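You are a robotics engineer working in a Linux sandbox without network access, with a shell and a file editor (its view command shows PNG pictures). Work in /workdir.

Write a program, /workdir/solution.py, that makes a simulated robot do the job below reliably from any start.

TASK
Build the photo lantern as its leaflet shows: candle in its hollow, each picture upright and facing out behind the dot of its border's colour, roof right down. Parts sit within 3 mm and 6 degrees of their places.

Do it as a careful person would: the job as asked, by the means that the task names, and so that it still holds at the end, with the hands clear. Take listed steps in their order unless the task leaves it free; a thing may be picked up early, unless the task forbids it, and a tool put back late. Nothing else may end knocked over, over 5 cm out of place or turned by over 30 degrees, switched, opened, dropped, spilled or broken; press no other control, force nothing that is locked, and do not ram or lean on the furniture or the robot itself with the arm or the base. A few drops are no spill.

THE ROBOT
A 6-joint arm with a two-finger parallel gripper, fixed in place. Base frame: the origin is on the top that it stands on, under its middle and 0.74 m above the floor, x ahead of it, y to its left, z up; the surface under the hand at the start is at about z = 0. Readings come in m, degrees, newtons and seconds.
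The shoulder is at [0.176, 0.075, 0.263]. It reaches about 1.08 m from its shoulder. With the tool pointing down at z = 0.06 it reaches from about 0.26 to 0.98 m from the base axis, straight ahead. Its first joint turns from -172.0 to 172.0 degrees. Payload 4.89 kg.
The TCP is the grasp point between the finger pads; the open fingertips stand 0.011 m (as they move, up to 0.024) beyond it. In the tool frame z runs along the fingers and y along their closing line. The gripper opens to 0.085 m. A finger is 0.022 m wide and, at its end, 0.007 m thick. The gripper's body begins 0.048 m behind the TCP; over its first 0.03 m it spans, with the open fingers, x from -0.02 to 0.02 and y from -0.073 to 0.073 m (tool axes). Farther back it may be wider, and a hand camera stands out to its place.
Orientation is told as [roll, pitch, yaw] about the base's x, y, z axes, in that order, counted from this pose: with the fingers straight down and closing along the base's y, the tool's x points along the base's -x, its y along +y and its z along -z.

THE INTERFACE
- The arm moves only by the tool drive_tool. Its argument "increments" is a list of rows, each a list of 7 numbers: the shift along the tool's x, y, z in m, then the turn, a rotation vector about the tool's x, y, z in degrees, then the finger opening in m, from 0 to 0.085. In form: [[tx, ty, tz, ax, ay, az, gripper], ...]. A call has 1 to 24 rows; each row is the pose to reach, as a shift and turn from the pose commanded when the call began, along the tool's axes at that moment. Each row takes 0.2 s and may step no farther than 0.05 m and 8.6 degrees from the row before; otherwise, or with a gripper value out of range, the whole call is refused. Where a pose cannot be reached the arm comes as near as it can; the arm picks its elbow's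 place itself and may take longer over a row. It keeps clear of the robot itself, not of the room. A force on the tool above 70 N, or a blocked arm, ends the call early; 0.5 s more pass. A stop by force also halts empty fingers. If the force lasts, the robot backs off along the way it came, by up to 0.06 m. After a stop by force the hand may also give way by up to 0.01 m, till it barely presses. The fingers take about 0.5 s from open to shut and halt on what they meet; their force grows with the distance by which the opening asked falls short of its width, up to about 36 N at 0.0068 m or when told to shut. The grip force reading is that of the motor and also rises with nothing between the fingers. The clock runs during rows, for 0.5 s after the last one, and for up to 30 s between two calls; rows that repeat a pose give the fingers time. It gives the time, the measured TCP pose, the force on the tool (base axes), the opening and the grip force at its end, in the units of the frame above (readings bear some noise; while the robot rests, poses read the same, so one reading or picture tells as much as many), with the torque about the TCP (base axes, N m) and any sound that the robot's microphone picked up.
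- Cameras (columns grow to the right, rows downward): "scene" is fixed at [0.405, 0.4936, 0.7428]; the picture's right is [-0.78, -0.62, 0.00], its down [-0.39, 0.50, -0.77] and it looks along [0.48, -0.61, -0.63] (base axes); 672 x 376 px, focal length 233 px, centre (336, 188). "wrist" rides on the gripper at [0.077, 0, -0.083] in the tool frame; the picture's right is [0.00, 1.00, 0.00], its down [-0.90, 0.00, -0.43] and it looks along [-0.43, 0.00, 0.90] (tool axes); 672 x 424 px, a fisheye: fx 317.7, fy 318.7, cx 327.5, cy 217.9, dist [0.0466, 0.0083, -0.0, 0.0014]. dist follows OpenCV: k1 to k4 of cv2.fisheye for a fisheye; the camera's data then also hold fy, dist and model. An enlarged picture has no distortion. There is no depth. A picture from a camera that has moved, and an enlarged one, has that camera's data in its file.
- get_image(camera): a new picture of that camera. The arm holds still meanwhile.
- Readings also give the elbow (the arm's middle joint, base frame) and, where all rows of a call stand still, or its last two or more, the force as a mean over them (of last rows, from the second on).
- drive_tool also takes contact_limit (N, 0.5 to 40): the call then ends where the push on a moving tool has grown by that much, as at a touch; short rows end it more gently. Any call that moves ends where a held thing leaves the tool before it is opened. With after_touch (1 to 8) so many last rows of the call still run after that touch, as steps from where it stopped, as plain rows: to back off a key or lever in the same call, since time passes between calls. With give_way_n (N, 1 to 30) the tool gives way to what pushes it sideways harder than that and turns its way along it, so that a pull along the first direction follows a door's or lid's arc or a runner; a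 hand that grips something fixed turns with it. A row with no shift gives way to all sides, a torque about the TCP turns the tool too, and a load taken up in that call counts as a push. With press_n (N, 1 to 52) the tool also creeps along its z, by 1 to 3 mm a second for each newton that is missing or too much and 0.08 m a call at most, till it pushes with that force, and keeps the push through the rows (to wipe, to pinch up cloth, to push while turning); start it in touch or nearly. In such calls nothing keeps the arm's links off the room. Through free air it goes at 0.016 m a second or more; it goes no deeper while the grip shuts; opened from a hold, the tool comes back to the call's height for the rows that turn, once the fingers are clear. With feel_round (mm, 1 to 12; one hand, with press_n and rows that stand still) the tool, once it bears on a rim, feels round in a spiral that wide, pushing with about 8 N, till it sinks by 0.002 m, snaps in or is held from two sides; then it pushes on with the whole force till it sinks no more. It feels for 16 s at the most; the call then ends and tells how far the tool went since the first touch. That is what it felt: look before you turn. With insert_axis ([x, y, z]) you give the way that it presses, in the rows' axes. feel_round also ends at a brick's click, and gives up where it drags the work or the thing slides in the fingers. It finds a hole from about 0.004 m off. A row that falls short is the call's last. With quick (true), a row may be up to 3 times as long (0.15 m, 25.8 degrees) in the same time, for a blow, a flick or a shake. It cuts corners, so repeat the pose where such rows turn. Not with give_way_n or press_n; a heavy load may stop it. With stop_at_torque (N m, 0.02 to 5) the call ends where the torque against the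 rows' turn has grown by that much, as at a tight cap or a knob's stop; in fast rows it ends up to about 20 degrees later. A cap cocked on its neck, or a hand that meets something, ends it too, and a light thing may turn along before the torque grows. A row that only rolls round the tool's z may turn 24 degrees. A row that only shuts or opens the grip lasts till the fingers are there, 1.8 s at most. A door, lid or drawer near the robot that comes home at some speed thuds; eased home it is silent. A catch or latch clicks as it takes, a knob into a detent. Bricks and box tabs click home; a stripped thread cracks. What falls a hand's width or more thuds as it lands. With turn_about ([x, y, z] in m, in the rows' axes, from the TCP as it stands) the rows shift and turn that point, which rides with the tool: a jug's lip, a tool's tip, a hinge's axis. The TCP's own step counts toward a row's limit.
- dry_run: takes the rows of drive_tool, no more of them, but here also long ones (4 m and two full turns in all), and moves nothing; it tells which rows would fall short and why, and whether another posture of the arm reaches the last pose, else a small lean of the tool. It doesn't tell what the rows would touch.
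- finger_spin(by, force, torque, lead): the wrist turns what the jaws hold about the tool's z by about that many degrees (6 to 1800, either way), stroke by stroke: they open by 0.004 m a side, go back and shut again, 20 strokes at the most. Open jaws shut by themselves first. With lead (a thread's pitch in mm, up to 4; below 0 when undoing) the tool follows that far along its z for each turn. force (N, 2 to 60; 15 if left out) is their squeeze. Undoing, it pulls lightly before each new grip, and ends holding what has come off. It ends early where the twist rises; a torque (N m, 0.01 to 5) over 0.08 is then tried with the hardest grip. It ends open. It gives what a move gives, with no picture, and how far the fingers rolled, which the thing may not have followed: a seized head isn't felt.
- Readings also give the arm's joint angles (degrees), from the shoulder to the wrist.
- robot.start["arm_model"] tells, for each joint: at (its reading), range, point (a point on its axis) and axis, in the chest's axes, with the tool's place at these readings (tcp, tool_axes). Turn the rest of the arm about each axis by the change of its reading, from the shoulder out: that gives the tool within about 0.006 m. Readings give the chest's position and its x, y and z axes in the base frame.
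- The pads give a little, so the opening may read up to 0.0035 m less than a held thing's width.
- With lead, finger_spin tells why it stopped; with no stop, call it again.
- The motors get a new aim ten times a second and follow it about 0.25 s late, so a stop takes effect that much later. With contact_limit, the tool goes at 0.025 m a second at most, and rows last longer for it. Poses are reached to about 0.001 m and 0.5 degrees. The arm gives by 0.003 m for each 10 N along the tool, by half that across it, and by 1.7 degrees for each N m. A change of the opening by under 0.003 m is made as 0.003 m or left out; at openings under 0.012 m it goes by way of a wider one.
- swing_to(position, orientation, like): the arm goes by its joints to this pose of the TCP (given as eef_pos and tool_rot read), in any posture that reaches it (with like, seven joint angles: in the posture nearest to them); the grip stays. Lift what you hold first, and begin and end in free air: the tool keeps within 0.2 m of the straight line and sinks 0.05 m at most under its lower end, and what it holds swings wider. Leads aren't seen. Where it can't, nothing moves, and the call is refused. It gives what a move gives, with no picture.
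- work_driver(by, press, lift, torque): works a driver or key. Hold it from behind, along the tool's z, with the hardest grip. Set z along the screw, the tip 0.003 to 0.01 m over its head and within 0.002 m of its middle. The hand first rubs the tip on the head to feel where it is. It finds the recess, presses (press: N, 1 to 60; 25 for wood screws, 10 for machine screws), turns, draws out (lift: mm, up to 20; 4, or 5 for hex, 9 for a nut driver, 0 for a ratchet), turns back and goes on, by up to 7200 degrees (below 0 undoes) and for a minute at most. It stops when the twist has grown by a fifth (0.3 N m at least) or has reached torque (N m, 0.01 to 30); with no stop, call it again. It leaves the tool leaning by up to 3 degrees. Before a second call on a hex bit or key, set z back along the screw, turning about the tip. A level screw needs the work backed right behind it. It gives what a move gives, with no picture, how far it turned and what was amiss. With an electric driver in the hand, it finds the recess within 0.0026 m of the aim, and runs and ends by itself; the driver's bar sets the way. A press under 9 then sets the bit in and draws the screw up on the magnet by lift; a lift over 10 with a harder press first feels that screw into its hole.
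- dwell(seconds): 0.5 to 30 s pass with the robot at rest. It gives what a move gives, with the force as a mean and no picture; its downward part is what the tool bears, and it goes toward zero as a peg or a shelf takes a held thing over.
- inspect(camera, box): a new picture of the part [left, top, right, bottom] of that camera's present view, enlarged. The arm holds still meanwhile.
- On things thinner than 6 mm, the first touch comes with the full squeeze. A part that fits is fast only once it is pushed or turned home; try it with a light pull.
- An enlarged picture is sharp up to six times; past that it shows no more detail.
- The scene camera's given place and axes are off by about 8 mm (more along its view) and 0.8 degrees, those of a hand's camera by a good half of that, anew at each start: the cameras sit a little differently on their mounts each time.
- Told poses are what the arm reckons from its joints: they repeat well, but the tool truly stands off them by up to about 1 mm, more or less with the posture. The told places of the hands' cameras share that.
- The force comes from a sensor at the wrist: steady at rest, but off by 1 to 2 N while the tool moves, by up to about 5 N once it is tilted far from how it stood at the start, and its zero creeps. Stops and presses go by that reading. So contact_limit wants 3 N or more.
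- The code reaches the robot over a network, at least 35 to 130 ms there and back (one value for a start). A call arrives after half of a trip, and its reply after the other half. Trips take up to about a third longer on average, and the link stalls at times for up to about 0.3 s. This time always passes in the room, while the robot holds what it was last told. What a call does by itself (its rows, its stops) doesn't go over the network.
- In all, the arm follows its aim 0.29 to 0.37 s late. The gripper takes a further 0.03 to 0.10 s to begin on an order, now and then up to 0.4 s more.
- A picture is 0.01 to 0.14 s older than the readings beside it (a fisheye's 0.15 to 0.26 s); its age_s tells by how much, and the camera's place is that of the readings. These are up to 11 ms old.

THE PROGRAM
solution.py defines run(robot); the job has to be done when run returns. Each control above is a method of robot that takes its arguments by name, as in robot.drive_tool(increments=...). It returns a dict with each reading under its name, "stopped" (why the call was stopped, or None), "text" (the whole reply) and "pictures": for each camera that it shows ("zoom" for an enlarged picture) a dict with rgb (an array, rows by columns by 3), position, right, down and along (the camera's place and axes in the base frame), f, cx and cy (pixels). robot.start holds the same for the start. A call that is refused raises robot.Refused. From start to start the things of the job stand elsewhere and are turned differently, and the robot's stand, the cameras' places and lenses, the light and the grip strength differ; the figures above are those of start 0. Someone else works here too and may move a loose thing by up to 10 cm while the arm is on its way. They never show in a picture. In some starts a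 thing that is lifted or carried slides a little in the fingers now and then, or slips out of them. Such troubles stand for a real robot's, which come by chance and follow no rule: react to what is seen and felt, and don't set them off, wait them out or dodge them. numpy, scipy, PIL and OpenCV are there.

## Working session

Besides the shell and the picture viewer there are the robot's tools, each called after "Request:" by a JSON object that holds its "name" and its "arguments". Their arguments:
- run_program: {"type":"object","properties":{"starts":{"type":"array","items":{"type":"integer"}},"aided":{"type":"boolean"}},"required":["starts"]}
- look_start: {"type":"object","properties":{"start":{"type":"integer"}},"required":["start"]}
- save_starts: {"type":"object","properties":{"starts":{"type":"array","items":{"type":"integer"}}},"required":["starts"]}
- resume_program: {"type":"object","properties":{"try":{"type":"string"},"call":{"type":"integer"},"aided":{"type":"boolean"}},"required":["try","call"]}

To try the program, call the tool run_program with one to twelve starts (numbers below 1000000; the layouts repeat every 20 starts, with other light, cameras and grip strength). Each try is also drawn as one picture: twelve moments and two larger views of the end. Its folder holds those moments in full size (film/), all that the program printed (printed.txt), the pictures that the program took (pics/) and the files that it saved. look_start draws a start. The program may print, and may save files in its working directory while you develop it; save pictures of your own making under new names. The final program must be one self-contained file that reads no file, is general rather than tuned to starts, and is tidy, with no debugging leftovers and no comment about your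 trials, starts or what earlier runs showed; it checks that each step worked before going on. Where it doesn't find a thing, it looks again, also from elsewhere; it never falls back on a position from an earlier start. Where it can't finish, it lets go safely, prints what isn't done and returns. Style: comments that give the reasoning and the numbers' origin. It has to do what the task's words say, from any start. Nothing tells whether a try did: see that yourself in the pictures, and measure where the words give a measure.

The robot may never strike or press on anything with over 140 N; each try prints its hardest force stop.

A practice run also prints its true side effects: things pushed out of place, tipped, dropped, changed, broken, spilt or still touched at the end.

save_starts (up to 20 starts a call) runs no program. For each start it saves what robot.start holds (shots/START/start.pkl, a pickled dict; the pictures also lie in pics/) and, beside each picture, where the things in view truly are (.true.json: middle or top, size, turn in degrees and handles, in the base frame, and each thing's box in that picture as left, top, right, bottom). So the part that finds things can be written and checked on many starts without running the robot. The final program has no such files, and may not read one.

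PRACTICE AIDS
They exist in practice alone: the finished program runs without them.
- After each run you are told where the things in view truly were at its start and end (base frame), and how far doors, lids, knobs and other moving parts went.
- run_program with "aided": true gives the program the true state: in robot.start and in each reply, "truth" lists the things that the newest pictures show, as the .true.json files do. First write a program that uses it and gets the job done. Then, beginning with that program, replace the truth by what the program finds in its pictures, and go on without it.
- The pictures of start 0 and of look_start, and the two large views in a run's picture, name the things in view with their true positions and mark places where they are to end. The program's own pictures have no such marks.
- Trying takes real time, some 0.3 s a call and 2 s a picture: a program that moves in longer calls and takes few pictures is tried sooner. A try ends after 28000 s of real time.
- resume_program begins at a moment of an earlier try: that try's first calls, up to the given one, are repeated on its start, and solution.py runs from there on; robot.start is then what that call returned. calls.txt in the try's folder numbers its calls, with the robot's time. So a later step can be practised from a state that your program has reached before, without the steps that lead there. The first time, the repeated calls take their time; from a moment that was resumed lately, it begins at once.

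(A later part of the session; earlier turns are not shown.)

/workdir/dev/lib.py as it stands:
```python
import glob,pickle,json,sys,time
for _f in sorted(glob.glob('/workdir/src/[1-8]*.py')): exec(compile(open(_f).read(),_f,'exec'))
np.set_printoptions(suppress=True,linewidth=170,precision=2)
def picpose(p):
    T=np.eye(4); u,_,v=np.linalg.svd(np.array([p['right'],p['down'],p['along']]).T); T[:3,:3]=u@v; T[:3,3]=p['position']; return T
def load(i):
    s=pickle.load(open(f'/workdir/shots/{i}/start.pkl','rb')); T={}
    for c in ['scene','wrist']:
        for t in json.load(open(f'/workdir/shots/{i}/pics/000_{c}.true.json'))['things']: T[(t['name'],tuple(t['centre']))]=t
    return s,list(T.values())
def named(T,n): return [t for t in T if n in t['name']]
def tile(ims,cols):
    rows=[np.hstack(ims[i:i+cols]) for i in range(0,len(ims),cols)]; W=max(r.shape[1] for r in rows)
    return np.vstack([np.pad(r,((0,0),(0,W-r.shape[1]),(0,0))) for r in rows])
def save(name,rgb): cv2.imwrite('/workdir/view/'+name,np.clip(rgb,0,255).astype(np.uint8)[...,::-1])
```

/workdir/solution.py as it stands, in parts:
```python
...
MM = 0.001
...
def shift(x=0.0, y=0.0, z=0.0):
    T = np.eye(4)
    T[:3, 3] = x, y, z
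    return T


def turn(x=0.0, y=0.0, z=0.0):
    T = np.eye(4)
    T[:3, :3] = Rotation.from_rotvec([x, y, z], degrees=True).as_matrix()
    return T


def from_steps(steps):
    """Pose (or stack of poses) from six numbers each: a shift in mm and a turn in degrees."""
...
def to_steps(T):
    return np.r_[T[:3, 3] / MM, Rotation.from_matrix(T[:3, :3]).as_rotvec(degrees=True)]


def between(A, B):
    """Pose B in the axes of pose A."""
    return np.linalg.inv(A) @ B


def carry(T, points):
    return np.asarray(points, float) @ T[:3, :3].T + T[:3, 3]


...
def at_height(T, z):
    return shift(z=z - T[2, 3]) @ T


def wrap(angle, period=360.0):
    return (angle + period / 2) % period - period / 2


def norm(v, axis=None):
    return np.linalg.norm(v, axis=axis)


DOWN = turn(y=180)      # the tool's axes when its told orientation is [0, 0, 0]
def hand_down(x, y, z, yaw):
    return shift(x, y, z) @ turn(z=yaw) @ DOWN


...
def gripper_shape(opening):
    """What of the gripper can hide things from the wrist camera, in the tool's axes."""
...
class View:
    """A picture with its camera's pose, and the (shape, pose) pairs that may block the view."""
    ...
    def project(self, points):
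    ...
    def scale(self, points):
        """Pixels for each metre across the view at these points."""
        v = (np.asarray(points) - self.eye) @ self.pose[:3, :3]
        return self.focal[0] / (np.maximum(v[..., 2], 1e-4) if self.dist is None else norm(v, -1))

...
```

View /workdir/view/a.png

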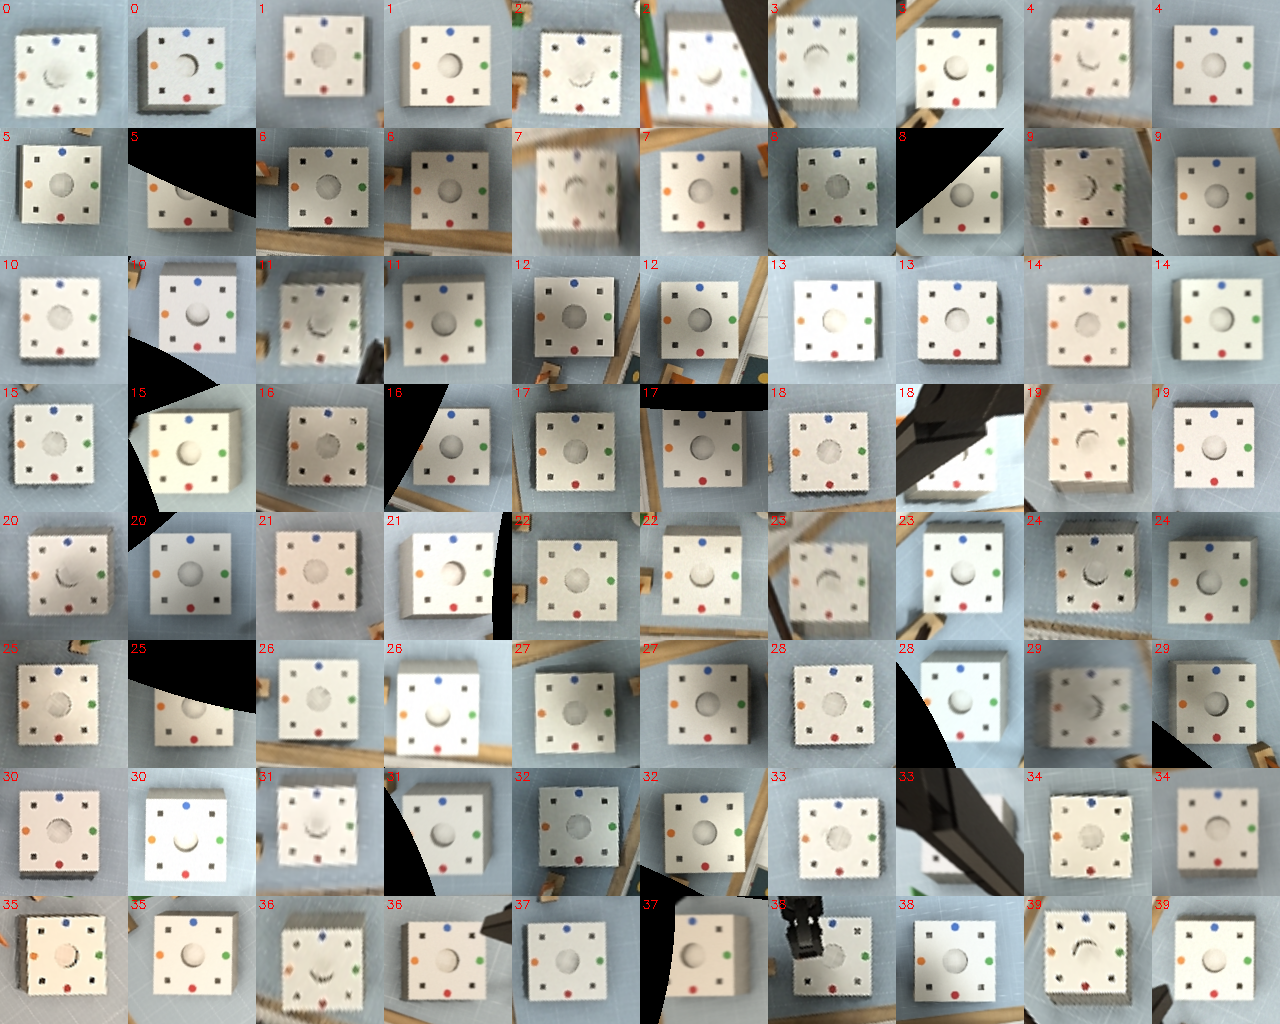

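```bash
cd /workdir; cat > src/40_arm.py <<'E'

# ---------------------------------------------------------------------------------------------
# The arm.
# ---------------------------------------------------------------------------------------------

class Trouble(Exception):
    """A step went wrong in a way that another attempt may mend."""


TRAVEL_Z = 0.30         # a held post, 111 mm long below the TCP, clears the 146 mm high lantern
ROW_SHIFT, ROW_TURN = 0.04, 8.0     # within the 0.05 m and 8.6 degrees allowed for a row
INNER_RADIUS = 0.28     # nearer to its own axis the arm meets itself
LATTICE = np.array([1, 1, 1, 0.5, 0.5, 0.5])    # the arm moves in whole mm and half degrees


def yaw_of(tool):
    """The tool's yaw, taken from its closing line, which stays level when the tool leans."""
    return np.degrees(np.arctan2(-tool[0, 1], tool[1, 1]))


def sweep(start, goal, spin, count):
    """Poses from start to goal that turn by `spin` about the vertical and keep off the robot."""
    rest = to_steps(between(turn(z=spin) @ start, goal))[3:]
    inner = min(INNER_RADIUS, norm(start[:2, 3]), norm(goal[:2, 3]))
    poses = []
    for t in np.arange(1, count + 1) / count:
        T = turn(z=spin * t) @ start @ turn(*rest * t)
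        T[:3, 3] = (1 - t) * start[:3, 3] + t * goal[:3, 3]
        T[:2, 3] *= max(1, inner / norm(T[:2, 3]))
        poses.append(T)
    return poses


class Arm:
    """Moves are always reckoned from the measured pose, so that stops can't leave an offset."""

    def __init__(self, robot):
        self.robot, self.reading = robot, robot.start
        self.opening = 0.085

    @property
    def pose(self):
        T = shift(*self.reading["eef_pos"])
        T[:3, :3] = Rotation.from_euler("xyz", self.reading["tool_rot"], degrees=True).as_matrix()
        return T @ DOWN

    @property
    def width(self):
        return self.reading["grip_width"]

    def rows(self, poses):
        steps = [to_steps(between(self.pose, T)) for T in poses]
        return [[*map(float, s[:3] * MM), *map(float, s[3:]), float(self.opening)] for s in steps]

    def drive(self, poses, **options):
        """Runs through the poses; returns why it was stopped, or None."""
        for first in range(0, len(poses), 20):      # 20 rows turn by less than half a turn
            self.reading = self.robot.drive_tool(increments=self.rows(poses[first:first + 20]), **options)
            if self.reading["stopped"]:
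                return self.reading["stopped"]
        return None

    def fingers(self, opening):
        self.opening = opening
        self.drive([self.pose] * 3)

    def line(self, goal, step=ROW_SHIFT, **options):
        start = self.pose
        way = to_steps(between(start, goal))
        count = int(max(norm(way[:3]) * MM / step, norm(way[3:]) / ROW_TURN)) + 1
        poses = [start @ from_steps(way * k / count) for k in range(1, count + 1)]
        return self.drive(poses + [goal] * ("contact_limit" not in options), **options)

    def go(self, goal, step=ROW_SHIFT):
        """A straight move through free air."""
        self.expect(goal, self.line(goal, step))

    def expect(self, goal, stopped):
        miss = to_steps(between(self.pose, goal))
        if stopped or norm(miss[:3]) > 8 or norm(miss[3:]) > 3:
            raise Trouble(f"the arm didn't get there ({stopped or 'it fell short'})")

    def settle(self, goal, point=(0, 0, 0)):
        """Takes out what is left of the way, so that a point that rides with the tool is true."""
        for _ in range(3):
            left = to_steps(between(self.pose, goal))
            spin = np.round(left[3:] / LATTICE[3:] * 0.85) * LATTICE[3:]
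            aim = carry(between(self.pose, goal), point) - carry(turn(*spin), point)
            step = np.r_[np.round(aim / MM * 0.93), spin]
            if not step.any():
                return
            self.go(self.pose @ from_steps(step))

    def reaches(self, poses):
        return not self.robot.dry_run(increments=self.rows(poses)).get("would fall short")

    def spin_to(self, goal, then=()):
        """The turn about the vertical by which the wrist gets over the goal, down to it and on
        through further poses; the short way round if the last joint allows. None if neither does."""
        high = max(TRAVEL_Z, goal[2, 3])
        start, short = at_height(self.pose, high), wrap(yaw_of(goal) - yaw_of(self.pose))
        for spin in short, short - np.copysign(360, short):
            if self.reaches([start, *sweep(start, at_height(goal, high), spin, 6), goal, *then]):
                return spin
        return None

    def rise(self, height=TRAVEL_Z):
        if self.pose[2, 3] < height - 0.01:
            self.go(at_height(self.pose, height))

    def swing(self, goal, spin):
        start = self.pose
        tilt = norm(to_steps(between(turn(z=spin) @ start, goal))[3:])
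        count = int(max(norm((goal - start)[:3, 3]) / ROW_SHIFT, (abs(spin) + tilt) / ROW_TURN)) + 1
        self.expect(goal, self.drive(sweep(start, goal, spin, count) + [goal]))

    def travel(self, goal):
        """Up, across above everything, and down to the goal."""
        spin = self.spin_to(goal)
        if spin is None:
            raise Trouble("a pose is out of reach")
        self.rise()
        self.swing(at_height(goal, max(TRAVEL_Z, goal[2, 3])), spin)
        if goal[2, 3] < TRAVEL_Z:
            self.go(goal)

E
cat > src/50_camera.py <<'E'

# ---------------------------------------------------------------------------------------------
# The cameras.
# ---------------------------------------------------------------------------------------------

def told_pose(picture):
    u, _, v = np.linalg.svd(np.array([picture["right"], picture["down"], picture["along"]]).T)
    T = shift(*picture["position"])
    T[:3, :3] = u @ v           # the told axes are rounded
    return T


class Cameras:
    def __init__(self, robot, arm):
        self.robot, self.arm = robot, arm
        self.lens = robot.start["pictures"]["wrist"]
        # The wrist camera's place in the tool's axes as told: 25.5 degrees in toward the fingers.
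        self.told_mount = shift(0.077, 0, -0.0835) @ turn(y=-25.5) @ turn(z=90)
        self.mount = self.told_mount

    def wrist_view(self, picture):
        # A picture's axes are told in finer steps than tool_rot, so the tool's turn is read there.
        tool = told_pose(picture) @ np.linalg.inv(self.told_mount)
        tool[:3, 3] = self.arm.pose[:3, 3]
        return View(picture, tool @ self.mount, [(gripper_shape(self.arm.width), tool)], tool)

    def wide(self):
        return self.wrist_view(self.robot.get_image(camera="wrist")["pictures"]["wrist"])

    def close_up(self, point, half):
        """An enlarged wrist picture that reaches `half` metres to either side of the point."""
        whole = View(self.lens, self.arm.pose @ self.mount)
        middle = np.clip(whole.project(point), 0, whole.size)
        pixels = max(30, half * whole.scale(point))
        box = np.clip([middle - pixels, middle + pixels], 0, whole.size).ravel()
        return self.wrist_view(self.robot.inspect(camera="wrist", box=[int(b) for b in box])["pictures"]["zoom"])

E
cat > dev/x_exp.py <<'E'
import pickle,time
def run(robot):
    arm=Arm(robot); cam=Cameras(robot,arm); D=dict(truth=list(robot.start['truth']),survey=[],cal=[],hand=[])
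    def pack(v): return dict(rgb=v.rgb.astype(np.uint8),tool=v.tool,focal=v.focal,centre=v.centre,dist=v.dist,width=arm.width)
    b=[t for t in robot.start['truth'] if 'lantern base' in t['name']][0]; B=shift(*b['centre'][:2],.035)@turn(z=b['yaw'])
    az=np.degrees(np.arctan2(B[1,3],B[0,3]))-15
    for k in (135,45,-45,-135):
        T=hand_down(*B[:2,3],.38,az+k)@shift(x=.1)
        t=time.time(); arm.travel(T); t1=time.time()
        r=robot.get_image(camera='wrist'); D['truth']+=r.get('truth',[])
        D['survey'].append(pack(cam.wrist_view(r['pictures']['wrist']))); print(k,to_steps(between(T,arm.pose)).round(2),arm.reading['joint angles'],arm.reading['clock'],t1-t,time.time()-t1)
    for k,tx,ty in ((-135,0,0),(-90,15,15),(-45,-15,0),(0,0,-20),(45,15,0),(90,-15,-15),(135,0,15)):
        T=hand_down(*B[:2,3],.18,az+k)@turn(tx,ty,0)
        s=arm.spin_to(T)
        if k==-135: arm.travel(T)
        else: arm.swing(T,s)
        D['cal'].append(pack(cam.close_up(B[:3,3],.08))); print(k,s,to_steps(between(T,arm.pose)).round(2))
        arm.settle(T); print('   ',to_steps(between(T,arm.pose)).round(2))
    arm.rise()
    D['start']={k:v for k,v in robot.start.items() if k!='truth'}
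    pickle.dump(D,open('data.pkl','wb'))
E
cat src/[1-5]*.py dev/x_exp.py > solution.py; python3 -c "
exec(open('solution.py').read())
print((shift(0.077, 0, -0.0835) @ turn(y=-25.5) @ turn(z=90)).round(4))"
```

```text
[[ 0.     -0.9026 -0.4305  0.077 ]
 [ 1.      0.      0.      0.    ]
 [ 0.     -0.4305  0.9026 -0.0835]
 [ 0.      0.      0.      1.    ]]
```

Request:
{"name": "run_program", "arguments": {"starts": [2,6], "aided": true}}

```text
start 2: the program ran to its end; ended at 49 s after 48 calls; force stops 0; side effects: none; picture: runs/012_start2/film.png
truly, at the start (base frame, m): plaster lantern base middle [0.332, -0.562, 0.022], turned 93.0 degrees; battery candle middle [0.225, -0.463, 0.027], turned 120.0 degrees; grooved post middle [0.321, -0.171, 0.073], turned -90.0 degrees; grooved post middle [0.321, -0.225, 0.073], turned -90.0 degrees; grooved post middle [0.321, -0.279, 0.073], turned -90.0 degrees; grooved post middle [0.321, -0.333, 0.073], turned -90.0 degrees; lake pane middle [0.359, -0.812, 0.058], turned -90.0 degrees; sunset pane middle [0.359, -0.692, 0.058], turned -90.0 degrees; daisy pane middle [0.244, -0.692, 0.058], turned -90.0 degrees; poppy pane middle [0.244, -0.812, 0.058], turned -90.0 degrees; lantern roof middle [0.196, -0.252, 0.043], turned -90.0 degrees
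truly, at the end (base frame, m): plaster lantern base middle [0.332, -0.562, 0.022], turned 93.0 degrees; battery candle middle [0.225, -0.463, 0.027], turned 120.0 degrees; grooved post middle [0.321, -0.171, 0.073], turned -90.0 degrees; grooved post middle [0.321, -0.225, 0.073], turned -90.0 degrees; grooved post middle [0.321, -0.279, 0.073], turned -90.0 degrees; grooved post middle [0.321, -0.333, 0.073], turned -90.0 degrees; lake pane middle [0.359, -0.812, 0.058], turned -90.0 degrees; sunset pane middle [0.359, -0.692, 0.058], turned -90.0 degrees; daisy pane middle [0.244, -0.692, 0.058], turned -90.0 degrees; poppy pane middle [0.244, -0.812, 0.058], turned -90.0 degrees; lantern roof middle [0.196, -0.252, 0.043], turned -90.0 degrees; photo lantern project board middle [0.276, -0.507, 0.013], turned -90.0 degrees; photo lantern leaflet middle [0.561, -0.559, 0.133], turned -89.0 degrees
135 [-0.07 -0.34  0.5   0.   -0.1   0.07] [-82.3, 25.4, 0.0, 68.2, 93.5, 89.9, -142.8] 3.3 2.014662027359009 1.005765676498413
45 [ 0.44 -0.86 -0.1   0.3  -0.1  -0.13] [-84.5, 5.5, 0.0, 93.9, 99.7, 90.1, -55.1] 6.6 1.9577093124389648 0.8292322158813477
-45 [-0.21  0.43 -0.2   0.1   0.2   0.07] [-69.5, 9.7, 0.0, 89.0, 98.5, 89.9, 50.1] 10.0 2.0976099967956543 0.8799464702606201
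-135 [ 0.21 -0.04  0.1   0.2  -0.2  -0.03] [-70.5, 28.9, 0.0, 63.0, 91.6, 90.0, 138.9] 13.4 2.0200765132904053 1.0372428894042969
-135 -0.026944991903093296 [ 0.15  0.26  0.2  -0.1  -0.    0.37]
    [ 0.15  0.26  0.2  -0.1   0.   -0.23]
-90 46.78077483123161 [ 0.23  0.21  0.12  0.16 -0.03 -0.03]
    [ 0.23  0.21  0.12  0.16 -0.03 -0.03]
-45 42.92021439300399 [ 0.65 -0.41 -0.32  0.1  -0.04  0.17]
    [-0.44 -0.73 -0.3   0.1  -0.07  0.26]
0 45.27235687497841 [-0.96  0.56  0.24  0.06  0.1  -0.12]
    [ 0.42  0.01 -0.05 -0.04  0.1  -0.12]
45 44.87235687497838 [ 0.08 -0.13  0.55  0.1  -0.39  0.08]
    [ 0.11 -0.32  0.4  -0.1   0.09 -0.05]
90 46.954166903983946 [-0.54  0.13  0.18  0.11  0.15 -0.09]
    [ 0.66  0.47 -0.27  0.11  0.15 -0.09]
135 42.92836871156217 [-0.07 -0.14  0.4  -0.47 -0.2   0.26]
    [-0.13  0.    0.48  0.13 -0.1  -0.12]

start 6: the program ran to its end; ended at 43 s after 40 calls; force stops 0; side effects: none; picture: runs/012_start6/film.png
truly, at the start (base frame, m): plaster lantern base middle [0.412, -0.423, 0.022], turned 6.0 degrees; battery candle middle [0.544, -0.263, 0.027], turned 157.0 degrees; grooved post middle [0.803, -0.361, 0.073], turned -179.0 degrees; grooved post middle [0.749, -0.362, 0.073], turned -179.0 degrees; grooved post middle [0.695, -0.364, 0.073], turned -179.0 degrees; grooved post middle [0.641, -0.365, 0.073], turned -179.0 degrees; lake pane middle [0.164, -0.415, 0.058], turned -179.0 degrees; sunset pane middle [0.283, -0.412, 0.058], turned -179.0 degrees; daisy pane middle [0.281, -0.297, 0.058], turned -179.0 degrees; poppy pane middle [0.161, -0.3, 0.058], turned -179.0 degrees; lantern roof middle [0.704, -0.248, 0.043], turned 178.0 degrees; photo lantern project board middle [0.466, -0.324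, 0.013], turned -179.0 degrees; photo lantern leaflet middle [0.461, -0.628, 0.133], turned -180.0 degrees
truly, at the end (base frame, m): plaster lantern base middle [0.412, -0.423, 0.022], turned 6.0 degrees; battery candle middle [0.544, -0.263, 0.027], turned 157.0 degrees; grooved post middle [0.803, -0.361, 0.073], turned -179.0 degrees; grooved post middle [0.749, -0.362, 0.073], turned -179.0 degrees; grooved post middle [0.695, -0.364, 0.073], turned -179.0 degrees; grooved post middle [0.641, -0.365, 0.073], turned -179.0 degrees; lake pane middle [0.164, -0.415, 0.058], turned -179.0 degrees; sunset pane middle [0.283, -0.412, 0.058], turned -179.0 degrees; daisy pane middle [0.281, -0.297, 0.058], turned -179.0 degrees; poppy pane middle [0.161, -0.3, 0.058], turned -179.0 degrees; lantern roof middle [0.704, -0.248, 0.043], turned 178.0 degrees; photo lantern leaflet middle [0.461, -0.628, 0.133], turned -180.0 degrees; photo lantern project board middle [0.466, -0.324, 0.013], turned -179.0 degrees
135 [-0.03  0.06  0.   -0.1  -0.3   0.24] [-70.7, 15.0, 0.0, 82.5, 97.2, 89.9, -144.7] 3.0 1.9064226150512695 1.0155375003814697
45 [ 0.59 -0.32  0.5   0.4  -0.1  -0.05] [-73.6, -4.8, 0.0, 104.5, 100.0, 90.1, -58.0] 6.6 2.2020537853240967 0.9324181079864502
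-45 [ 0.41  0.14  0.1  -0.1   0.2  -0.15] [-56.3, -0.6, 0.0, 100.3, 99.7, 89.8, 49.3] 10.2 2.0542654991149902 0.8119409084320068
-135 [ 0.51  0.11  0.1   0.   -0.2   0.05] [-57.2, 18.2, 0.0, 78.4, 96.4, 90.1, 138.5] 13.7 2.0925133228302 0.943486213684082
-135 0.04524895892862446 [ 0.47  0.18  0.4  -0.2   0.2  -0.05]
    [ 0.47  0.18  0.4  -0.2   0.2  -0.05]
-90 46.95436504830025 [-0.04  0.33 -0.32  0.02  0.2   0.08]
    [-0.04  0.33 -0.32  0.02  0.2   0.08]
-45 43.06749488895673 [ 0.03  0.07  0.12  0.4  -0.13  0.11]
    [-0.04  0.16  0.25  0.4  -0.03 -0.27]
0 44.719200925016 [ 0.38 -0.12 -0.14 -0.32 -0.1   0.23]
    [ 0.54  0.07 -0.09  0.25 -0.2   0.14]
45 45.21430884577646 [ 0.23 -0.39 -0.41 -0.    0.06  0.24]
    [ 0.23 -0.39 -0.41 -0.    0.06  0.24]
90 47.25366691518178 [-0.07  0.23  0.51  0.03  0.14 -0.03]
    [-0.07  0.23  0.51  0.03  0.14 -0.03]
135 42.97412872526087 [-0.06  0.25 -0.33 -0.16 -0.1  -0.15]
    [-0.06  0.25 -0.33 -0.16 -0.1  -0.15]
```

```bash
cd /workdir; cat runs/011*/printed.txt runs/012*/printed.txt
```

```text
135 [-0.07 -0.34  0.5   0.   -0.1   0.07] [-82.3, 25.4, 0.0, 68.2, 93.5, 89.9, -142.8] 3.3 2.014662027359009 1.005765676498413
45 [ 0.44 -0.86 -0.1   0.3  -0.1  -0.13] [-84.5, 5.5, 0.0, 93.9, 99.7, 90.1, -55.1] 6.6 1.9577093124389648 0.8292322158813477
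-45 [-0.21  0.43 -0.2   0.1   0.2   0.07] [-69.5, 9.7, 0.0, 89.0, 98.5, 89.9, 50.1] 10.0 2.0976099967956543 0.8799464702606201
-135 [ 0.21 -0.04  0.1   0.2  -0.2  -0.03] [-70.5, 28.9, 0.0, 63.0, 91.6, 90.0, 138.9] 13.4 2.0200765132904053 1.0372428894042969
-135 -0.026944991903093296 [ 0.15  0.26  0.2  -0.1  -0.    0.37]
    [ 0.15  0.26  0.2  -0.1   0.   -0.23]
-90 46.78077483123161 [ 0.23  0.21  0.12  0.16 -0.03 -0.03]
    [ 0.23  0.21  0.12  0.16 -0.03 -0.03]
-45 42.92021439300399 [ 0.65 -0.41 -0.32  0.1  -0.04  0.17]
    [-0.44 -0.73 -0.3   0.1  -0.07  0.26]
0 45.27235687497841 [-0.96  0.56  0.24  0.06  0.1  -0.12]
    [ 0.42  0.01 -0.05 -0.04  0.1  -0.12]
45 44.87235687497838 [ 0.08 -0.13  0.55  0.1  -0.39  0.08]
    [ 0.11 -0.32  0.4  -0.1   0.09 -0.05]
90 46.954166903983946 [-0.54  0.13  0.18  0.11  0.15 -0.09]
    [ 0.66  0.47 -0.27  0.11  0.15 -0.09]
135 42.92836871156217 [-0.07 -0.14  0.4  -0.47 -0.2   0.26]
    [-0.13  0.    0.48  0.13 -0.1  -0.12]
135 [-0.03  0.06  0.   -0.1  -0.3   0.24] [-70.7, 15.0, 0.0, 82.5, 97.2, 89.9, -144.7] 3.0 1.9064226150512695 1.0155375003814697
45 [ 0.59 -0.32  0.5   0.4  -0.1  -0.05] [-73.6, -4.8, 0.0, 104.5, 100.0, 90.1, -58.0] 6.6 2.2020537853240967 0.9324181079864502
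-45 [ 0.41  0.14  0.1  -0.1   0.2  -0.15] [-56.3, -0.6, 0.0, 100.3, 99.7, 89.8, 49.3] 10.2 2.0542654991149902 0.8119409084320068
-135 [ 0.51  0.11  0.1   0.   -0.2   0.05] [-57.2, 18.2, 0.0, 78.4, 96.4, 90.1, 138.5] 13.7 2.0925133228302 0.943486213684082
-135 0.04524895892862446 [ 0.47  0.18  0.4  -0.2   0.2  -0.05]
    [ 0.47  0.18  0.4  -0.2   0.2  -0.05]
-90 46.95436504830025 [-0.04  0.33 -0.32  0.02  0.2   0.08]
    [-0.04  0.33 -0.32  0.02  0.2   0.08]
-45 43.06749488895673 [ 0.03  0.07  0.12  0.4  -0.13  0.11]
    [-0.04  0.16  0.25  0.4  -0.03 -0.27]
0 44.719200925016 [ 0.38 -0.12 -0.14 -0.32 -0.1   0.23]
    [ 0.54  0.07 -0.09  0.25 -0.2   0.14]
45 45.21430884577646 [ 0.23 -0.39 -0.41 -0.    0.06  0.24]
    [ 0.23 -0.39 -0.41 -0.    0.06  0.24]
90 47.25366691518178 [-0.07  0.23  0.51  0.03  0.14 -0.03]
    [-0.07  0.23  0.51  0.03  0.14 -0.03]
135 42.97412872526087 [-0.06  0.25 -0.33 -0.16 -0.1  -0.15]
    [-0.06  0.25 -0.33 -0.16 -0.1  -0.15]cat: 'runs/011*/printed.txt': No such file or directory
```

```bash
cd /workdir; sed -i -e 's/; print(.*$//' -e '/arm.settle(T)/d' dev/x_exp.py; cat src/[1-5]*.py dev/x_exp.py > solution.py; tail -15 solution.py | cut -c1-150
```

```text
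    az=np.degrees(np.arctan2(B[1,3],B[0,3]))-15
    for k in (135,45,-45,-135):
        T=hand_down(*B[:2,3],.38,az+k)@shift(x=.1)
        t=time.time(); arm.travel(T); t1=time.time()
        r=robot.get_image(camera='wrist'); D['truth']+=r.get('truth',[])
        D['survey'].append(pack(cam.wrist_view(r['pictures']['wrist'])))
    for k,tx,ty in ((-135,0,0),(-90,15,15),(-45,-15,0),(0,0,-20),(45,15,0),(90,-15,-15),(135,0,15)):
        T=hand_down(*B[:2,3],.18,az+k)@turn(tx,ty,0)
        s=arm.spin_to(T)
        if k==-135: arm.travel(T)
        else: arm.swing(T,s)
        D['cal'].append(pack(cam.close_up(B[:3,3],.08)))
    arm.rise()
    D['start']={k:v for k,v in robot.start.items() if k!='truth'}
    pickle.dump(D,open('data.pkl','wb'))
```

Request:
{"name": "run_program", "arguments": {"starts": [3,10,14,15,18,29,32,35,37,39], "aided": true}}

```text
start 3: the program ran to its end; ended at 36 s after 36 calls; force stops 0; side effects: none; picture: runs/013_start3/film.png
truly, at the start (base frame, m): plaster lantern base middle [0.574, -0.001, 0.022], turned -178.0 degrees; battery candle middle [0.543, 0.182, 0.027], turned -144.0 degrees; grooved post middle [0.749, 0.213, 0.073], turned -135.0 degrees; grooved post middle [0.711, 0.175, 0.073], turned -135.0 degrees; grooved post middle [0.672, 0.136, 0.073], turned -135.0 degrees; grooved post middle [0.634, 0.098, 0.073], turned -135.0 degrees; lake pane middle [0.323, -0.268, 0.058], turned -135.0 degrees; sunset pane middle [0.408, -0.183, 0.058], turned -135.0 degrees; daisy pane middle [0.326, -0.101, 0.058], turned -135.0 degrees; poppy pane middle [0.241, -0.186, 0.058], turned -135.0 degrees; lantern roof middle [0.641, 0.227, 0.043], turned -126.0 degrees; photo lantern leaflet middle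 [0.643, -0.245, 0.133], turned -135.0 degrees; photo lantern project board middle [0.479, 0.007, 0.013], turned -135.0 degrees
truly, at the end (base frame, m): plaster lantern base middle [0.574, -0.001, 0.022], turned -178.0 degrees; battery candle middle [0.543, 0.182, 0.027], turned -144.0 degrees; grooved post middle [0.749, 0.213, 0.073], turned -135.0 degrees; grooved post middle [0.711, 0.175, 0.073], turned -135.0 degrees; grooved post middle [0.672, 0.136, 0.073], turned -135.0 degrees; grooved post middle [0.634, 0.098, 0.073], turned -135.0 degrees; lake pane middle [0.323, -0.268, 0.058], turned -135.0 degrees; sunset pane middle [0.408, -0.183, 0.058], turned -135.0 degrees; daisy pane middle [0.326, -0.101, 0.058], turned -135.0 degrees; poppy pane middle [0.241, -0.186, 0.058], turned -135.0 degrees; lantern roof middle [0.641, 0.227, 0.043], turned -126.0 degrees; photo lantern project board middle [0.479, 0.007, 0.013], turned -135.0 degrees; photo lantern leaflet middle [0.643, -0.245, 0.133], turned -135.0 degrees

start 10: the program ran to its end; ended at 38 s after 37 calls; force stops 0; side effects: none; picture: runs/013_start10/film.png
truly, at the start (base frame, m): plaster lantern base middle [0.419, -0.279, 0.022], turned 10.0 degrees; battery candle middle [0.582, -0.225, 0.027], turned 180.0 degrees; grooved post middle [0.783, -0.331, 0.073], turned 180.0 degrees; grooved post middle [0.729, -0.331, 0.073], turned 180.0 degrees; grooved post middle [0.675, -0.331, 0.073], turned 180.0 degrees; grooved post middle [0.621, -0.331, 0.073], turned 180.0 degrees; lake pane middle [0.142, -0.368, 0.058], turned 180.0 degrees; sunset pane middle [0.262, -0.368, 0.058], turned 180.0 degrees; daisy pane middle [0.262, -0.253, 0.058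], turned 180.0 degrees; poppy pane middle [0.142, -0.253, 0.058], turned 180.0 degrees; lantern roof middle [0.702, -0.206, 0.043], turned 180.0 degrees
truly, at the end (base frame, m): plaster lantern base middle [0.419, -0.279, 0.022], turned 10.0 degrees; battery candle middle [0.582, -0.225, 0.027], turned 180.0 degrees; grooved post middle [0.783, -0.331, 0.073], turned 180.0 degrees; grooved post middle [0.729, -0.331, 0.073], turned 180.0 degrees; grooved post middle [0.675, -0.331, 0.073], turned 180.0 degrees; grooved post middle [0.621, -0.331, 0.073], turned 180.0 degrees; lake pane middle [0.142, -0.368, 0.058], turned 180.0 degrees; sunset pane middle [0.262, -0.368, 0.058], turned 180.0 degrees; daisy pane middle [0.262, -0.253, 0.058], turned 180.0 degrees; poppy pane middle [0.142, -0.253, 0.058], turned 180.0 degrees; lantern roof middle [0.702, -0.206, 0.043], turned 180.0 degrees; photo lantern project board middle [0.447, -0.285, 0.013], turned 180.0 degrees; photo lantern leaflet middle [0.437, -0.572, 0.133], turned 179.0 degrees

start 14: the program ran to its end; ended at 40 s after 36 calls; force stops 0; side effects: none; picture: runs/013_start14/film.png
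truly, at the start (base frame, m): plaster lantern base middle [0.318, -0.501, 0.022], turned -100.0 degrees; battery candle middle [0.214, -0.371, 0.027], turned -89.0 degrees; grooved post middle [0.315, -0.168, 0.073], turned -89.0 degrees; grooved post middle [0.316, -0.222, 0.073], turned -89.0 degrees; grooved post middle [0.317, -0.276, 0.073], turned -89.0 degrees; grooved post middle [0.318, -0.33, 0.073], turned -89.0 degrees; lake pane middle [0.364, -0.809, 0.058], turned -89.0 degrees; sunset pane middle [0.362, -0.689, 0.058], turned -89.0 degrees; daisy pane middle [0.247, -0.691, 0.058], turned -89.0 degrees; poppy pane middle [0.249, -0.811, 0.058], turned -89.0 degrees; lantern roof middle [0.213, -0.269, 0.043], turned 19.0 degrees; cardboard base middle [0.321, -0.007, 0.005], turned 106.0 degrees; photo lantern leaflet middle [0.567, -0.531, 0.133], turned -91.0 degrees
truly, at the end (base frame, m): plaster lantern base middle [0.318, -0.501, 0.022], turned -100.0 degrees; battery candle middle [0.214, -0.371, 0.027], turned -89.0 degrees; grooved post middle [0.315, -0.168, 0.073], turned -89.0 degrees; grooved post middle [0.316, -0.222, 0.073], turned -89.0 degrees; grooved post middle [0.317, -0.276, 0.073], turned -89.0 degrees; grooved post middle [0.318, -0.33, 0.073], turned -89.0 degrees; lake pane middle [0.364, -0.809, 0.058], turned -89.0 degrees; sunset pane middle [0.362, -0.689, 0.058], turned -89.0 degrees; daisy pane middle [0.247, -0.691, 0.058], turned -89.0 degrees; poppy pane middle [0.249, -0.811, 0.058], turned -89.0 degrees; lantern roof middle [0.213, -0.269, 0.043], turned 19.0 degrees; photo lantern project board middle [0.276, -0.505, 0.013], turned -89.0 degrees; photo lantern leaflet middle [0.567, -0.531, 0.133],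 turned -91.0 degrees

start 15: the program ran to its end; ended at 38 s after 36 calls; force stops 0; side effects: none; picture: runs/013_start15/film.png
truly, at the start (base frame, m): plaster lantern base middle [0.403, -0.33, 0.022], turned 54.0 degrees; battery candle middle [0.583, -0.267, 0.027], turned -180.0 degrees; grooved post middle [0.784, -0.372, 0.073], turned -180.0 degrees; grooved post middle [0.73, -0.372, 0.073], turned -180.0 degrees; grooved post middle [0.676, -0.372, 0.073], turned -180.0 degrees; grooved post middle [0.622, -0.372, 0.073], turned -180.0 degrees; lake pane middle [0.143, -0.411, 0.058], turned -180.0 degrees; sunset pane middle [0.263, -0.411, 0.058], turned -180.0 degrees; daisy pane middle [0.263, -0.296, 0.058], turned -180.0 degrees; poppy pane middle [0.143, -0.296, 0.058], turned -180.0 degrees; lantern roof middle [0.707, -0.274, 0.043], turned -116.0 degrees
truly, at the end (base frame, m): plaster lantern base middle [0.403, -0.33, 0.022], turned 54.0 degrees; battery candle middle [0.583, -0.267, 0.027], turned -180.0 degrees; grooved post middle [0.784, -0.372, 0.073], turned -180.0 degrees; grooved post middle [0.73, -0.372, 0.073], turned -180.0 degrees; grooved post middle [0.676, -0.372, 0.073], turned -180.0 degrees; grooved post middle [0.622, -0.372, 0.073], turned -180.0 degrees; lake pane middle [0.143, -0.411, 0.058], turned -180.0 degrees; sunset pane middle [0.263, -0.411, 0.058], turned -180.0 degrees; daisy pane middle [0.263, -0.296, 0.058], turned -180.0 degrees; poppy pane middle [0.143, -0.296, 0.058], turned -180.0 degrees; lantern roof middle [0.707, -0.274, 0.043], turned -116.0 degrees; photo lantern project board middle [0.448, -0.327, 0.013], turned -180.0 degrees; photo lantern leaflet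 middle [0.51, -0.618, 0.133], turned 179.0 degrees

start 18: the program ran to its end; ended at 37 s after 37 calls; force stops 0; side effects: none; picture: runs/013_start18/film.png
truly, at the start (base frame, m): plaster lantern base middle [0.423, -0.414, 0.022], turned -8.0 degrees; battery candle middle [0.545, -0.281, 0.027], turned 125.0 degrees; grooved post middle [0.802, -0.382, 0.073], turned 179.0 degrees; grooved post middle [0.748, -0.381, 0.073], turned 179.0 degrees; grooved post middle [0.694, -0.38, 0.073], turned 179.0 degrees; grooved post middle [0.64, -0.38, 0.073], turned 179.0 degrees; lake pane middle [0.161, -0.411, 0.058], turned 179.0 degrees; sunset pane middle [0.281, -0.413, 0.058], turned 179.0 degrees; daisy pane middle [0.282, -0.298, 0.058], turned 179.0 degrees; poppy pane middle [0.162, -0.296, 0.058], turned 179.0 degrees; lantern roof middle [0.723, -0.256, 0.043], turned 179.0 degrees; photo lantern leaflet middle [0.474, -0.626, 0.133], turned -179.0 degrees
truly, at the end (base frame, m): plaster lantern base middle [0.423, -0.414, 0.022], turned -8.0 degrees; battery candle middle [0.545, -0.281, 0.027], turned 125.0 degrees; grooved post middle [0.802, -0.382, 0.073], turned 179.0 degrees; grooved post middle [0.748, -0.381, 0.073], turned 179.0 degrees; grooved post middle [0.694, -0.38, 0.073], turned 179.0 degrees; grooved post middle [0.64, -0.38, 0.073], turned 179.0 degrees; lake pane middle [0.161, -0.411, 0.058], turned 179.0 degrees; sunset pane middle [0.281, -0.413, 0.058], turned 179.0 degrees; daisy pane middle [0.282, -0.298, 0.058], turned 179.0 degrees; poppy pane middle [0.162, -0.296, 0.058], turned 179.0 degrees; lantern roof middle [0.723, -0.256, 0.043], turned 179.0 degrees; photo lantern leaflet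 middle [0.474, -0.626, 0.133], turned -179.0 degrees; photo lantern project board middle [0.467, -0.332, 0.013], turned 179.0 degrees

start 29: the program ran to its end; ended at 38 s after 36 calls; force stops 0; side effects: none; picture: runs/013_start29/film.png
truly, at the start (base frame, m): plaster lantern base middle [0.443, -0.078, 0.022], turned -65.0 degrees; battery candle middle [0.457, 0.09, 0.027], turned 162.0 degrees; grooved post middle [0.713, 0.177, 0.073], turned -135.0 degrees; grooved post middle [0.675, 0.139, 0.073], turned -135.0 degrees; grooved post middle [0.637, 0.101, 0.073], turned -135.0 degrees; grooved post middle [0.599, 0.063, 0.073], turned -135.0 degrees; lake pane middle [0.287, -0.303, 0.058], turned -135.0 degrees; sunset pane middle [0.372, -0.218, 0.058], turned -135.0 degrees; daisy pane middle [0.291, -0.137, 0.058], turned -135.0 degrees; poppy pane middle [0.206, -0.222, 0.058], turned -135.0 degrees; lantern roof middle [0.568, 0.209, 0.043], turned -135.0 degrees; cardboard base middle [0.685, 0.427, 0.005], turned 33.0 degrees; photo lantern project board middle [0.444, -0.028, 0.013], turned -135.0 degrees
truly, at the end (base frame, m): plaster lantern base middle [0.443, -0.078, 0.022], turned -65.0 degrees; battery candle middle [0.457, 0.09, 0.027], turned 162.0 degrees; grooved post middle [0.713, 0.177, 0.073], turned -135.0 degrees; grooved post middle [0.675, 0.139, 0.073], turned -135.0 degrees; grooved post middle [0.637, 0.101, 0.073], turned -135.0 degrees; grooved post middle [0.599, 0.063, 0.073], turned -135.0 degrees; lake pane middle [0.287, -0.303, 0.058], turned -135.0 degrees; sunset pane middle [0.372, -0.218, 0.058], turned -135.0 degrees; daisy pane middle [0.291, -0.137, 0.058], turned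 -135.0 degrees; poppy pane middle [0.206, -0.222, 0.058], turned -135.0 degrees; lantern roof middle [0.568, 0.209, 0.043], turned -135.0 degrees; photo lantern project board middle [0.444, -0.028, 0.013], turned -135.0 degrees; photo lantern leaflet middle [0.621, -0.261, 0.133], turned -134.0 degrees

start 32: the program ran to its end; ended at 38 s after 36 calls; force stops 0; side effects: none; picture: runs/013_start32/film.png
truly, at the start (base frame, m): plaster lantern base middle [0.399, -0.423, 0.022], turned -71.0 degrees; battery candle middle [0.468, -0.262, 0.027], turned 157.0 degrees; grooved post middle [0.789, -0.368, 0.073], turned -179.0 degrees; grooved post middle [0.735, -0.368, 0.073], turned -179.0 degrees; grooved post middle [0.681, -0.369, 0.073], turned -179.0 degrees; grooved post middle [0.627, -0.37, 0.073], turned -179.0 degrees; lake pane middle [0.149, -0.416, 0.058], turned -179.0 degrees; sunset pane middle [0.269, -0.414, 0.058], turned -179.0 degrees; daisy pane middle [0.267, -0.299, 0.058], turned -179.0 degrees; poppy pane middle [0.147, -0.301, 0.058], turned -179.0 degrees; lantern roof middle [0.706, -0.244, 0.043], turned -179.0 degrees; photo lantern project board middle [0.452, -0.328, 0.013], turned -179.0 degrees; photo lantern leaflet middle [0.444, -0.619, 0.133], turned -180.0 degrees
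truly, at the end (base frame, m): plaster lantern base middle [0.399, -0.423, 0.022], turned -71.0 degrees; battery candle middle [0.468, -0.262, 0.027], turned 157.0 degrees; grooved post middle [0.789, -0.368, 0.073], turned -179.0 degrees; grooved post middle [0.735, -0.368, 0.073], turned -179.0 degrees; grooved post middle [0.681, -0.369, 0.073], turned -179.0 degrees; grooved post middle [0.627, -0.37, 0.073], turned -179.0 degrees; lake pane middle [0.149, -0.416, 0.058], turned -179.0 degrees; sunset pane middle [0.269, -0.414, 0.058], turned -179.0 degrees; daisy pane middle [0.267, -0.299, 0.058], turned -179.0 degrees; poppy pane middle [0.147, -0.301, 0.058], turned -179.0 degrees; lantern roof middle [0.706, -0.244, 0.043], turned -179.0 degrees; photo lantern leaflet middle [0.444, -0.619, 0.133], turned -180.0 degrees; photo lantern project board middle [0.452, -0.328, 0.013], turned -179.0 degrees

start 35: the program ran to its end; ended at 36 s after 36 calls; force stops 0; side effects: none; picture: runs/013_start35/film.png
truly, at the start (base frame, m): plaster lantern base middle [0.403, -0.33, 0.022], turned 54.0 degrees; battery candle middle [0.583, -0.267, 0.027], turned -180.0 degrees; grooved post middle [0.784, -0.372, 0.073], turned -180.0 degrees; grooved post middle [0.73, -0.372, 0.073], turned -180.0 degrees; grooved post middle [0.676, -0.372, 0.073], turned -180.0 degrees; grooved post middle [0.622, -0.372, 0.073], turned -180.0 degrees; lake pane middle [0.143, -0.411, 0.058], turned -180.0 degrees; sunset pane middle [0.263, -0.411, 0.058], turned -180.0 degrees; daisy pane middle [0.263, -0.296, 0.058], turned -180.0 degrees; poppy pane middle [0.143, -0.296, 0.058], turned -180.0 degrees; lantern roof middle [0.707, -0.274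, 0.043], turned -116.0 degrees; photo lantern project board middle [0.448, -0.327, 0.013], turned -180.0 degrees
truly, at the end (base frame, m): plaster lantern base middle [0.403, -0.33, 0.022], turned 54.0 degrees; battery candle middle [0.583, -0.267, 0.027], turned -180.0 degrees; grooved post middle [0.784, -0.372, 0.073], turned -180.0 degrees; grooved post middle [0.73, -0.372, 0.073], turned -180.0 degrees; grooved post middle [0.676, -0.372, 0.073], turned -180.0 degrees; grooved post middle [0.622, -0.372, 0.073], turned -180.0 degrees; lake pane middle [0.143, -0.411, 0.058], turned -180.0 degrees; sunset pane middle [0.263, -0.411, 0.058], turned -180.0 degrees; daisy pane middle [0.263, -0.296, 0.058], turned -180.0 degrees; poppy pane middle [0.143, -0.296, 0.058], turned -180.0 degrees; lantern roof middle [0.707, -0.274, 0.043], turned -116.0 degrees; photo lantern project board middle [0.448, -0.327, 0.013], turned -180.0 degrees; photo lantern leaflet middle [0.51, -0.618, 0.133], turned 179.0 degrees

start 37: the program ran to its end; ended at 40 s after 36 calls; force stops 0; side effects: none; picture: runs/013_start37/film.png
truly, at the start (base frame, m): plaster lantern base middle [0.414, -0.398, 0.022], turned 82.0 degrees; battery candle middle [0.611, -0.274, 0.027], turned -174.0 degrees; grooved post middle [0.785, -0.368, 0.073], turned -180.0 degrees; grooved post middle [0.731, -0.368, 0.073], turned -180.0 degrees; grooved post middle [0.677, -0.369, 0.073], turned -180.0 degrees; grooved post middle [0.623, -0.369, 0.073], turned -180.0 degrees; lake pane middle [0.144, -0.408, 0.058], turned -180.0 degrees; sunset pane middle [0.264, -0.408, 0.058], turned -180.0 degrees; daisy pane middle [0.264, -0.293, 0.058], turned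 -180.0 degrees; poppy pane middle [0.144, -0.293, 0.058], turned -180.0 degrees; lantern roof middle [0.704, -0.243, 0.043], turned -180.0 degrees
truly, at the end (base frame, m): plaster lantern base middle [0.414, -0.398, 0.022], turned 82.0 degrees; battery candle middle [0.611, -0.274, 0.027], turned -174.0 degrees; grooved post middle [0.785, -0.368, 0.073], turned -180.0 degrees; grooved post middle [0.731, -0.368, 0.073], turned -180.0 degrees; grooved post middle [0.677, -0.369, 0.073], turned -180.0 degrees; grooved post middle [0.623, -0.369, 0.073], turned -180.0 degrees; lake pane middle [0.144, -0.408, 0.058], turned -180.0 degrees; sunset pane middle [0.264, -0.408, 0.058], turned -180.0 degrees; daisy pane middle [0.264, -0.293, 0.058], turned -180.0 degrees; poppy pane middle [0.144, -0.293, 0.058], turned -180.0 degrees; lantern roof middle [0.704, -0.243, 0.043], turned -180.0 degrees; photo lantern project board middle [0.449, -0.324, 0.013], turned -180.0 degrees; photo lantern leaflet middle [0.54, -0.613, 0.133], turned 179.0 degrees

start 39: the program ran to its end; ended at 40 s after 36 calls; force stops 0; side effects: none; picture: runs/013_start39/film.png
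truly, at the start (base frame, m): plaster lantern base middle [0.494, -0.056, 0.022], turned 160.0 degrees; battery candle middle [0.497, 0.11, 0.027], turned -135.0 degrees; grooved post middle [0.713, 0.177, 0.073], turned -135.0 degrees; grooved post middle [0.675, 0.139, 0.073], turned -135.0 degrees; grooved post middle [0.637, 0.101, 0.073], turned -135.0 degrees; grooved post middle [0.599, 0.063, 0.073], turned -135.0 degrees; lake pane middle [0.287, -0.303, 0.058], turned -135.0 degrees; sunset pane middle [0.372, -0.218, 0.058], turned -135.0 degrees; daisy pane middle [0.291, -0.137, 0.058], turned -135.0 degrees; poppy pane middle [0.206, -0.222, 0.058], turned -135.0 degrees; lantern roof middle [0.549, 0.191, 0.043], turned 134.0 degrees; photo lantern leaflet middle [0.667, -0.213, 0.133], turned -135.0 degrees; photo lantern project board middle [0.444, -0.028, 0.013], turned -135.0 degrees
truly, at the end (base frame, m): plaster lantern base middle [0.494, -0.056, 0.022], turned 160.0 degrees; battery candle middle [0.497, 0.11, 0.027], turned -135.0 degrees; grooved post middle [0.713, 0.177, 0.073], turned -135.0 degrees; grooved post middle [0.675, 0.139, 0.073], turned -135.0 degrees; grooved post middle [0.637, 0.101, 0.073], turned -135.0 degrees; grooved post middle [0.599, 0.063, 0.073], turned -135.0 degrees; lake pane middle [0.287, -0.303, 0.058], turned -135.0 degrees; sunset pane middle [0.372, -0.218, 0.058], turned -135.0 degrees; daisy pane middle [0.291, -0.137, 0.058], turned -135.0 degrees; poppy pane middle [0.206, -0.222, 0.058], turned -135.0 degrees; lantern roof middle [0.549, 0.191, 0.043], turned 134.0 degrees; photo lantern project board middle [0.444, -0.028, 0.013], turned -135.0 degrees; photo lantern leaflet middle [0.667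, -0.213, 0.133], turned -135.0 degrees
```

```bash
cd /workdir; cat >> dev/lib.py <<'E'
TOLD=shift(0.077, 0, -0.0835) @ turn(y=-25.5) @ turn(z=90)
def unpack(d,mount=None):
    mount=TOLD if mount is None else mount
    p=dict(rgb=d['rgb'],f=d['focal'][0],fy=d['focal'][1],cx=d['centre'][0],cy=d['centre'][1],dist=d['dist'],model='fisheye' if d['dist'] is not None else None)
    return View(p,d['tool']@mount,[(gripper_shape(d['width']),d['tool'])],d['tool'])
def datas():
    for f in sorted(glob.glob('/workdir/runs/01[23]_*/data.pkl'),key=lambda f:int(f.split('start')[1].split('/')[0])):
        D=pickle.load(open(f,'rb')); D['truth']=list({(t['name'],tuple(t['centre'])):t for t in D['truth']}.values()); D['n']=int(f.split('start')[1].split('/')[0]); yield D
E
python3 -c "
exec(open('dev/lib.py').read())
Ds=list(datas())
save('a.png',tile([d['rgb'] for D in Ds if D['n'] in (18,) for d in D['survey']]+[D['survey'][1]['rgb'] for D in Ds if D['n'] in (29,35)],2))
"
```

```text
(no output)
```

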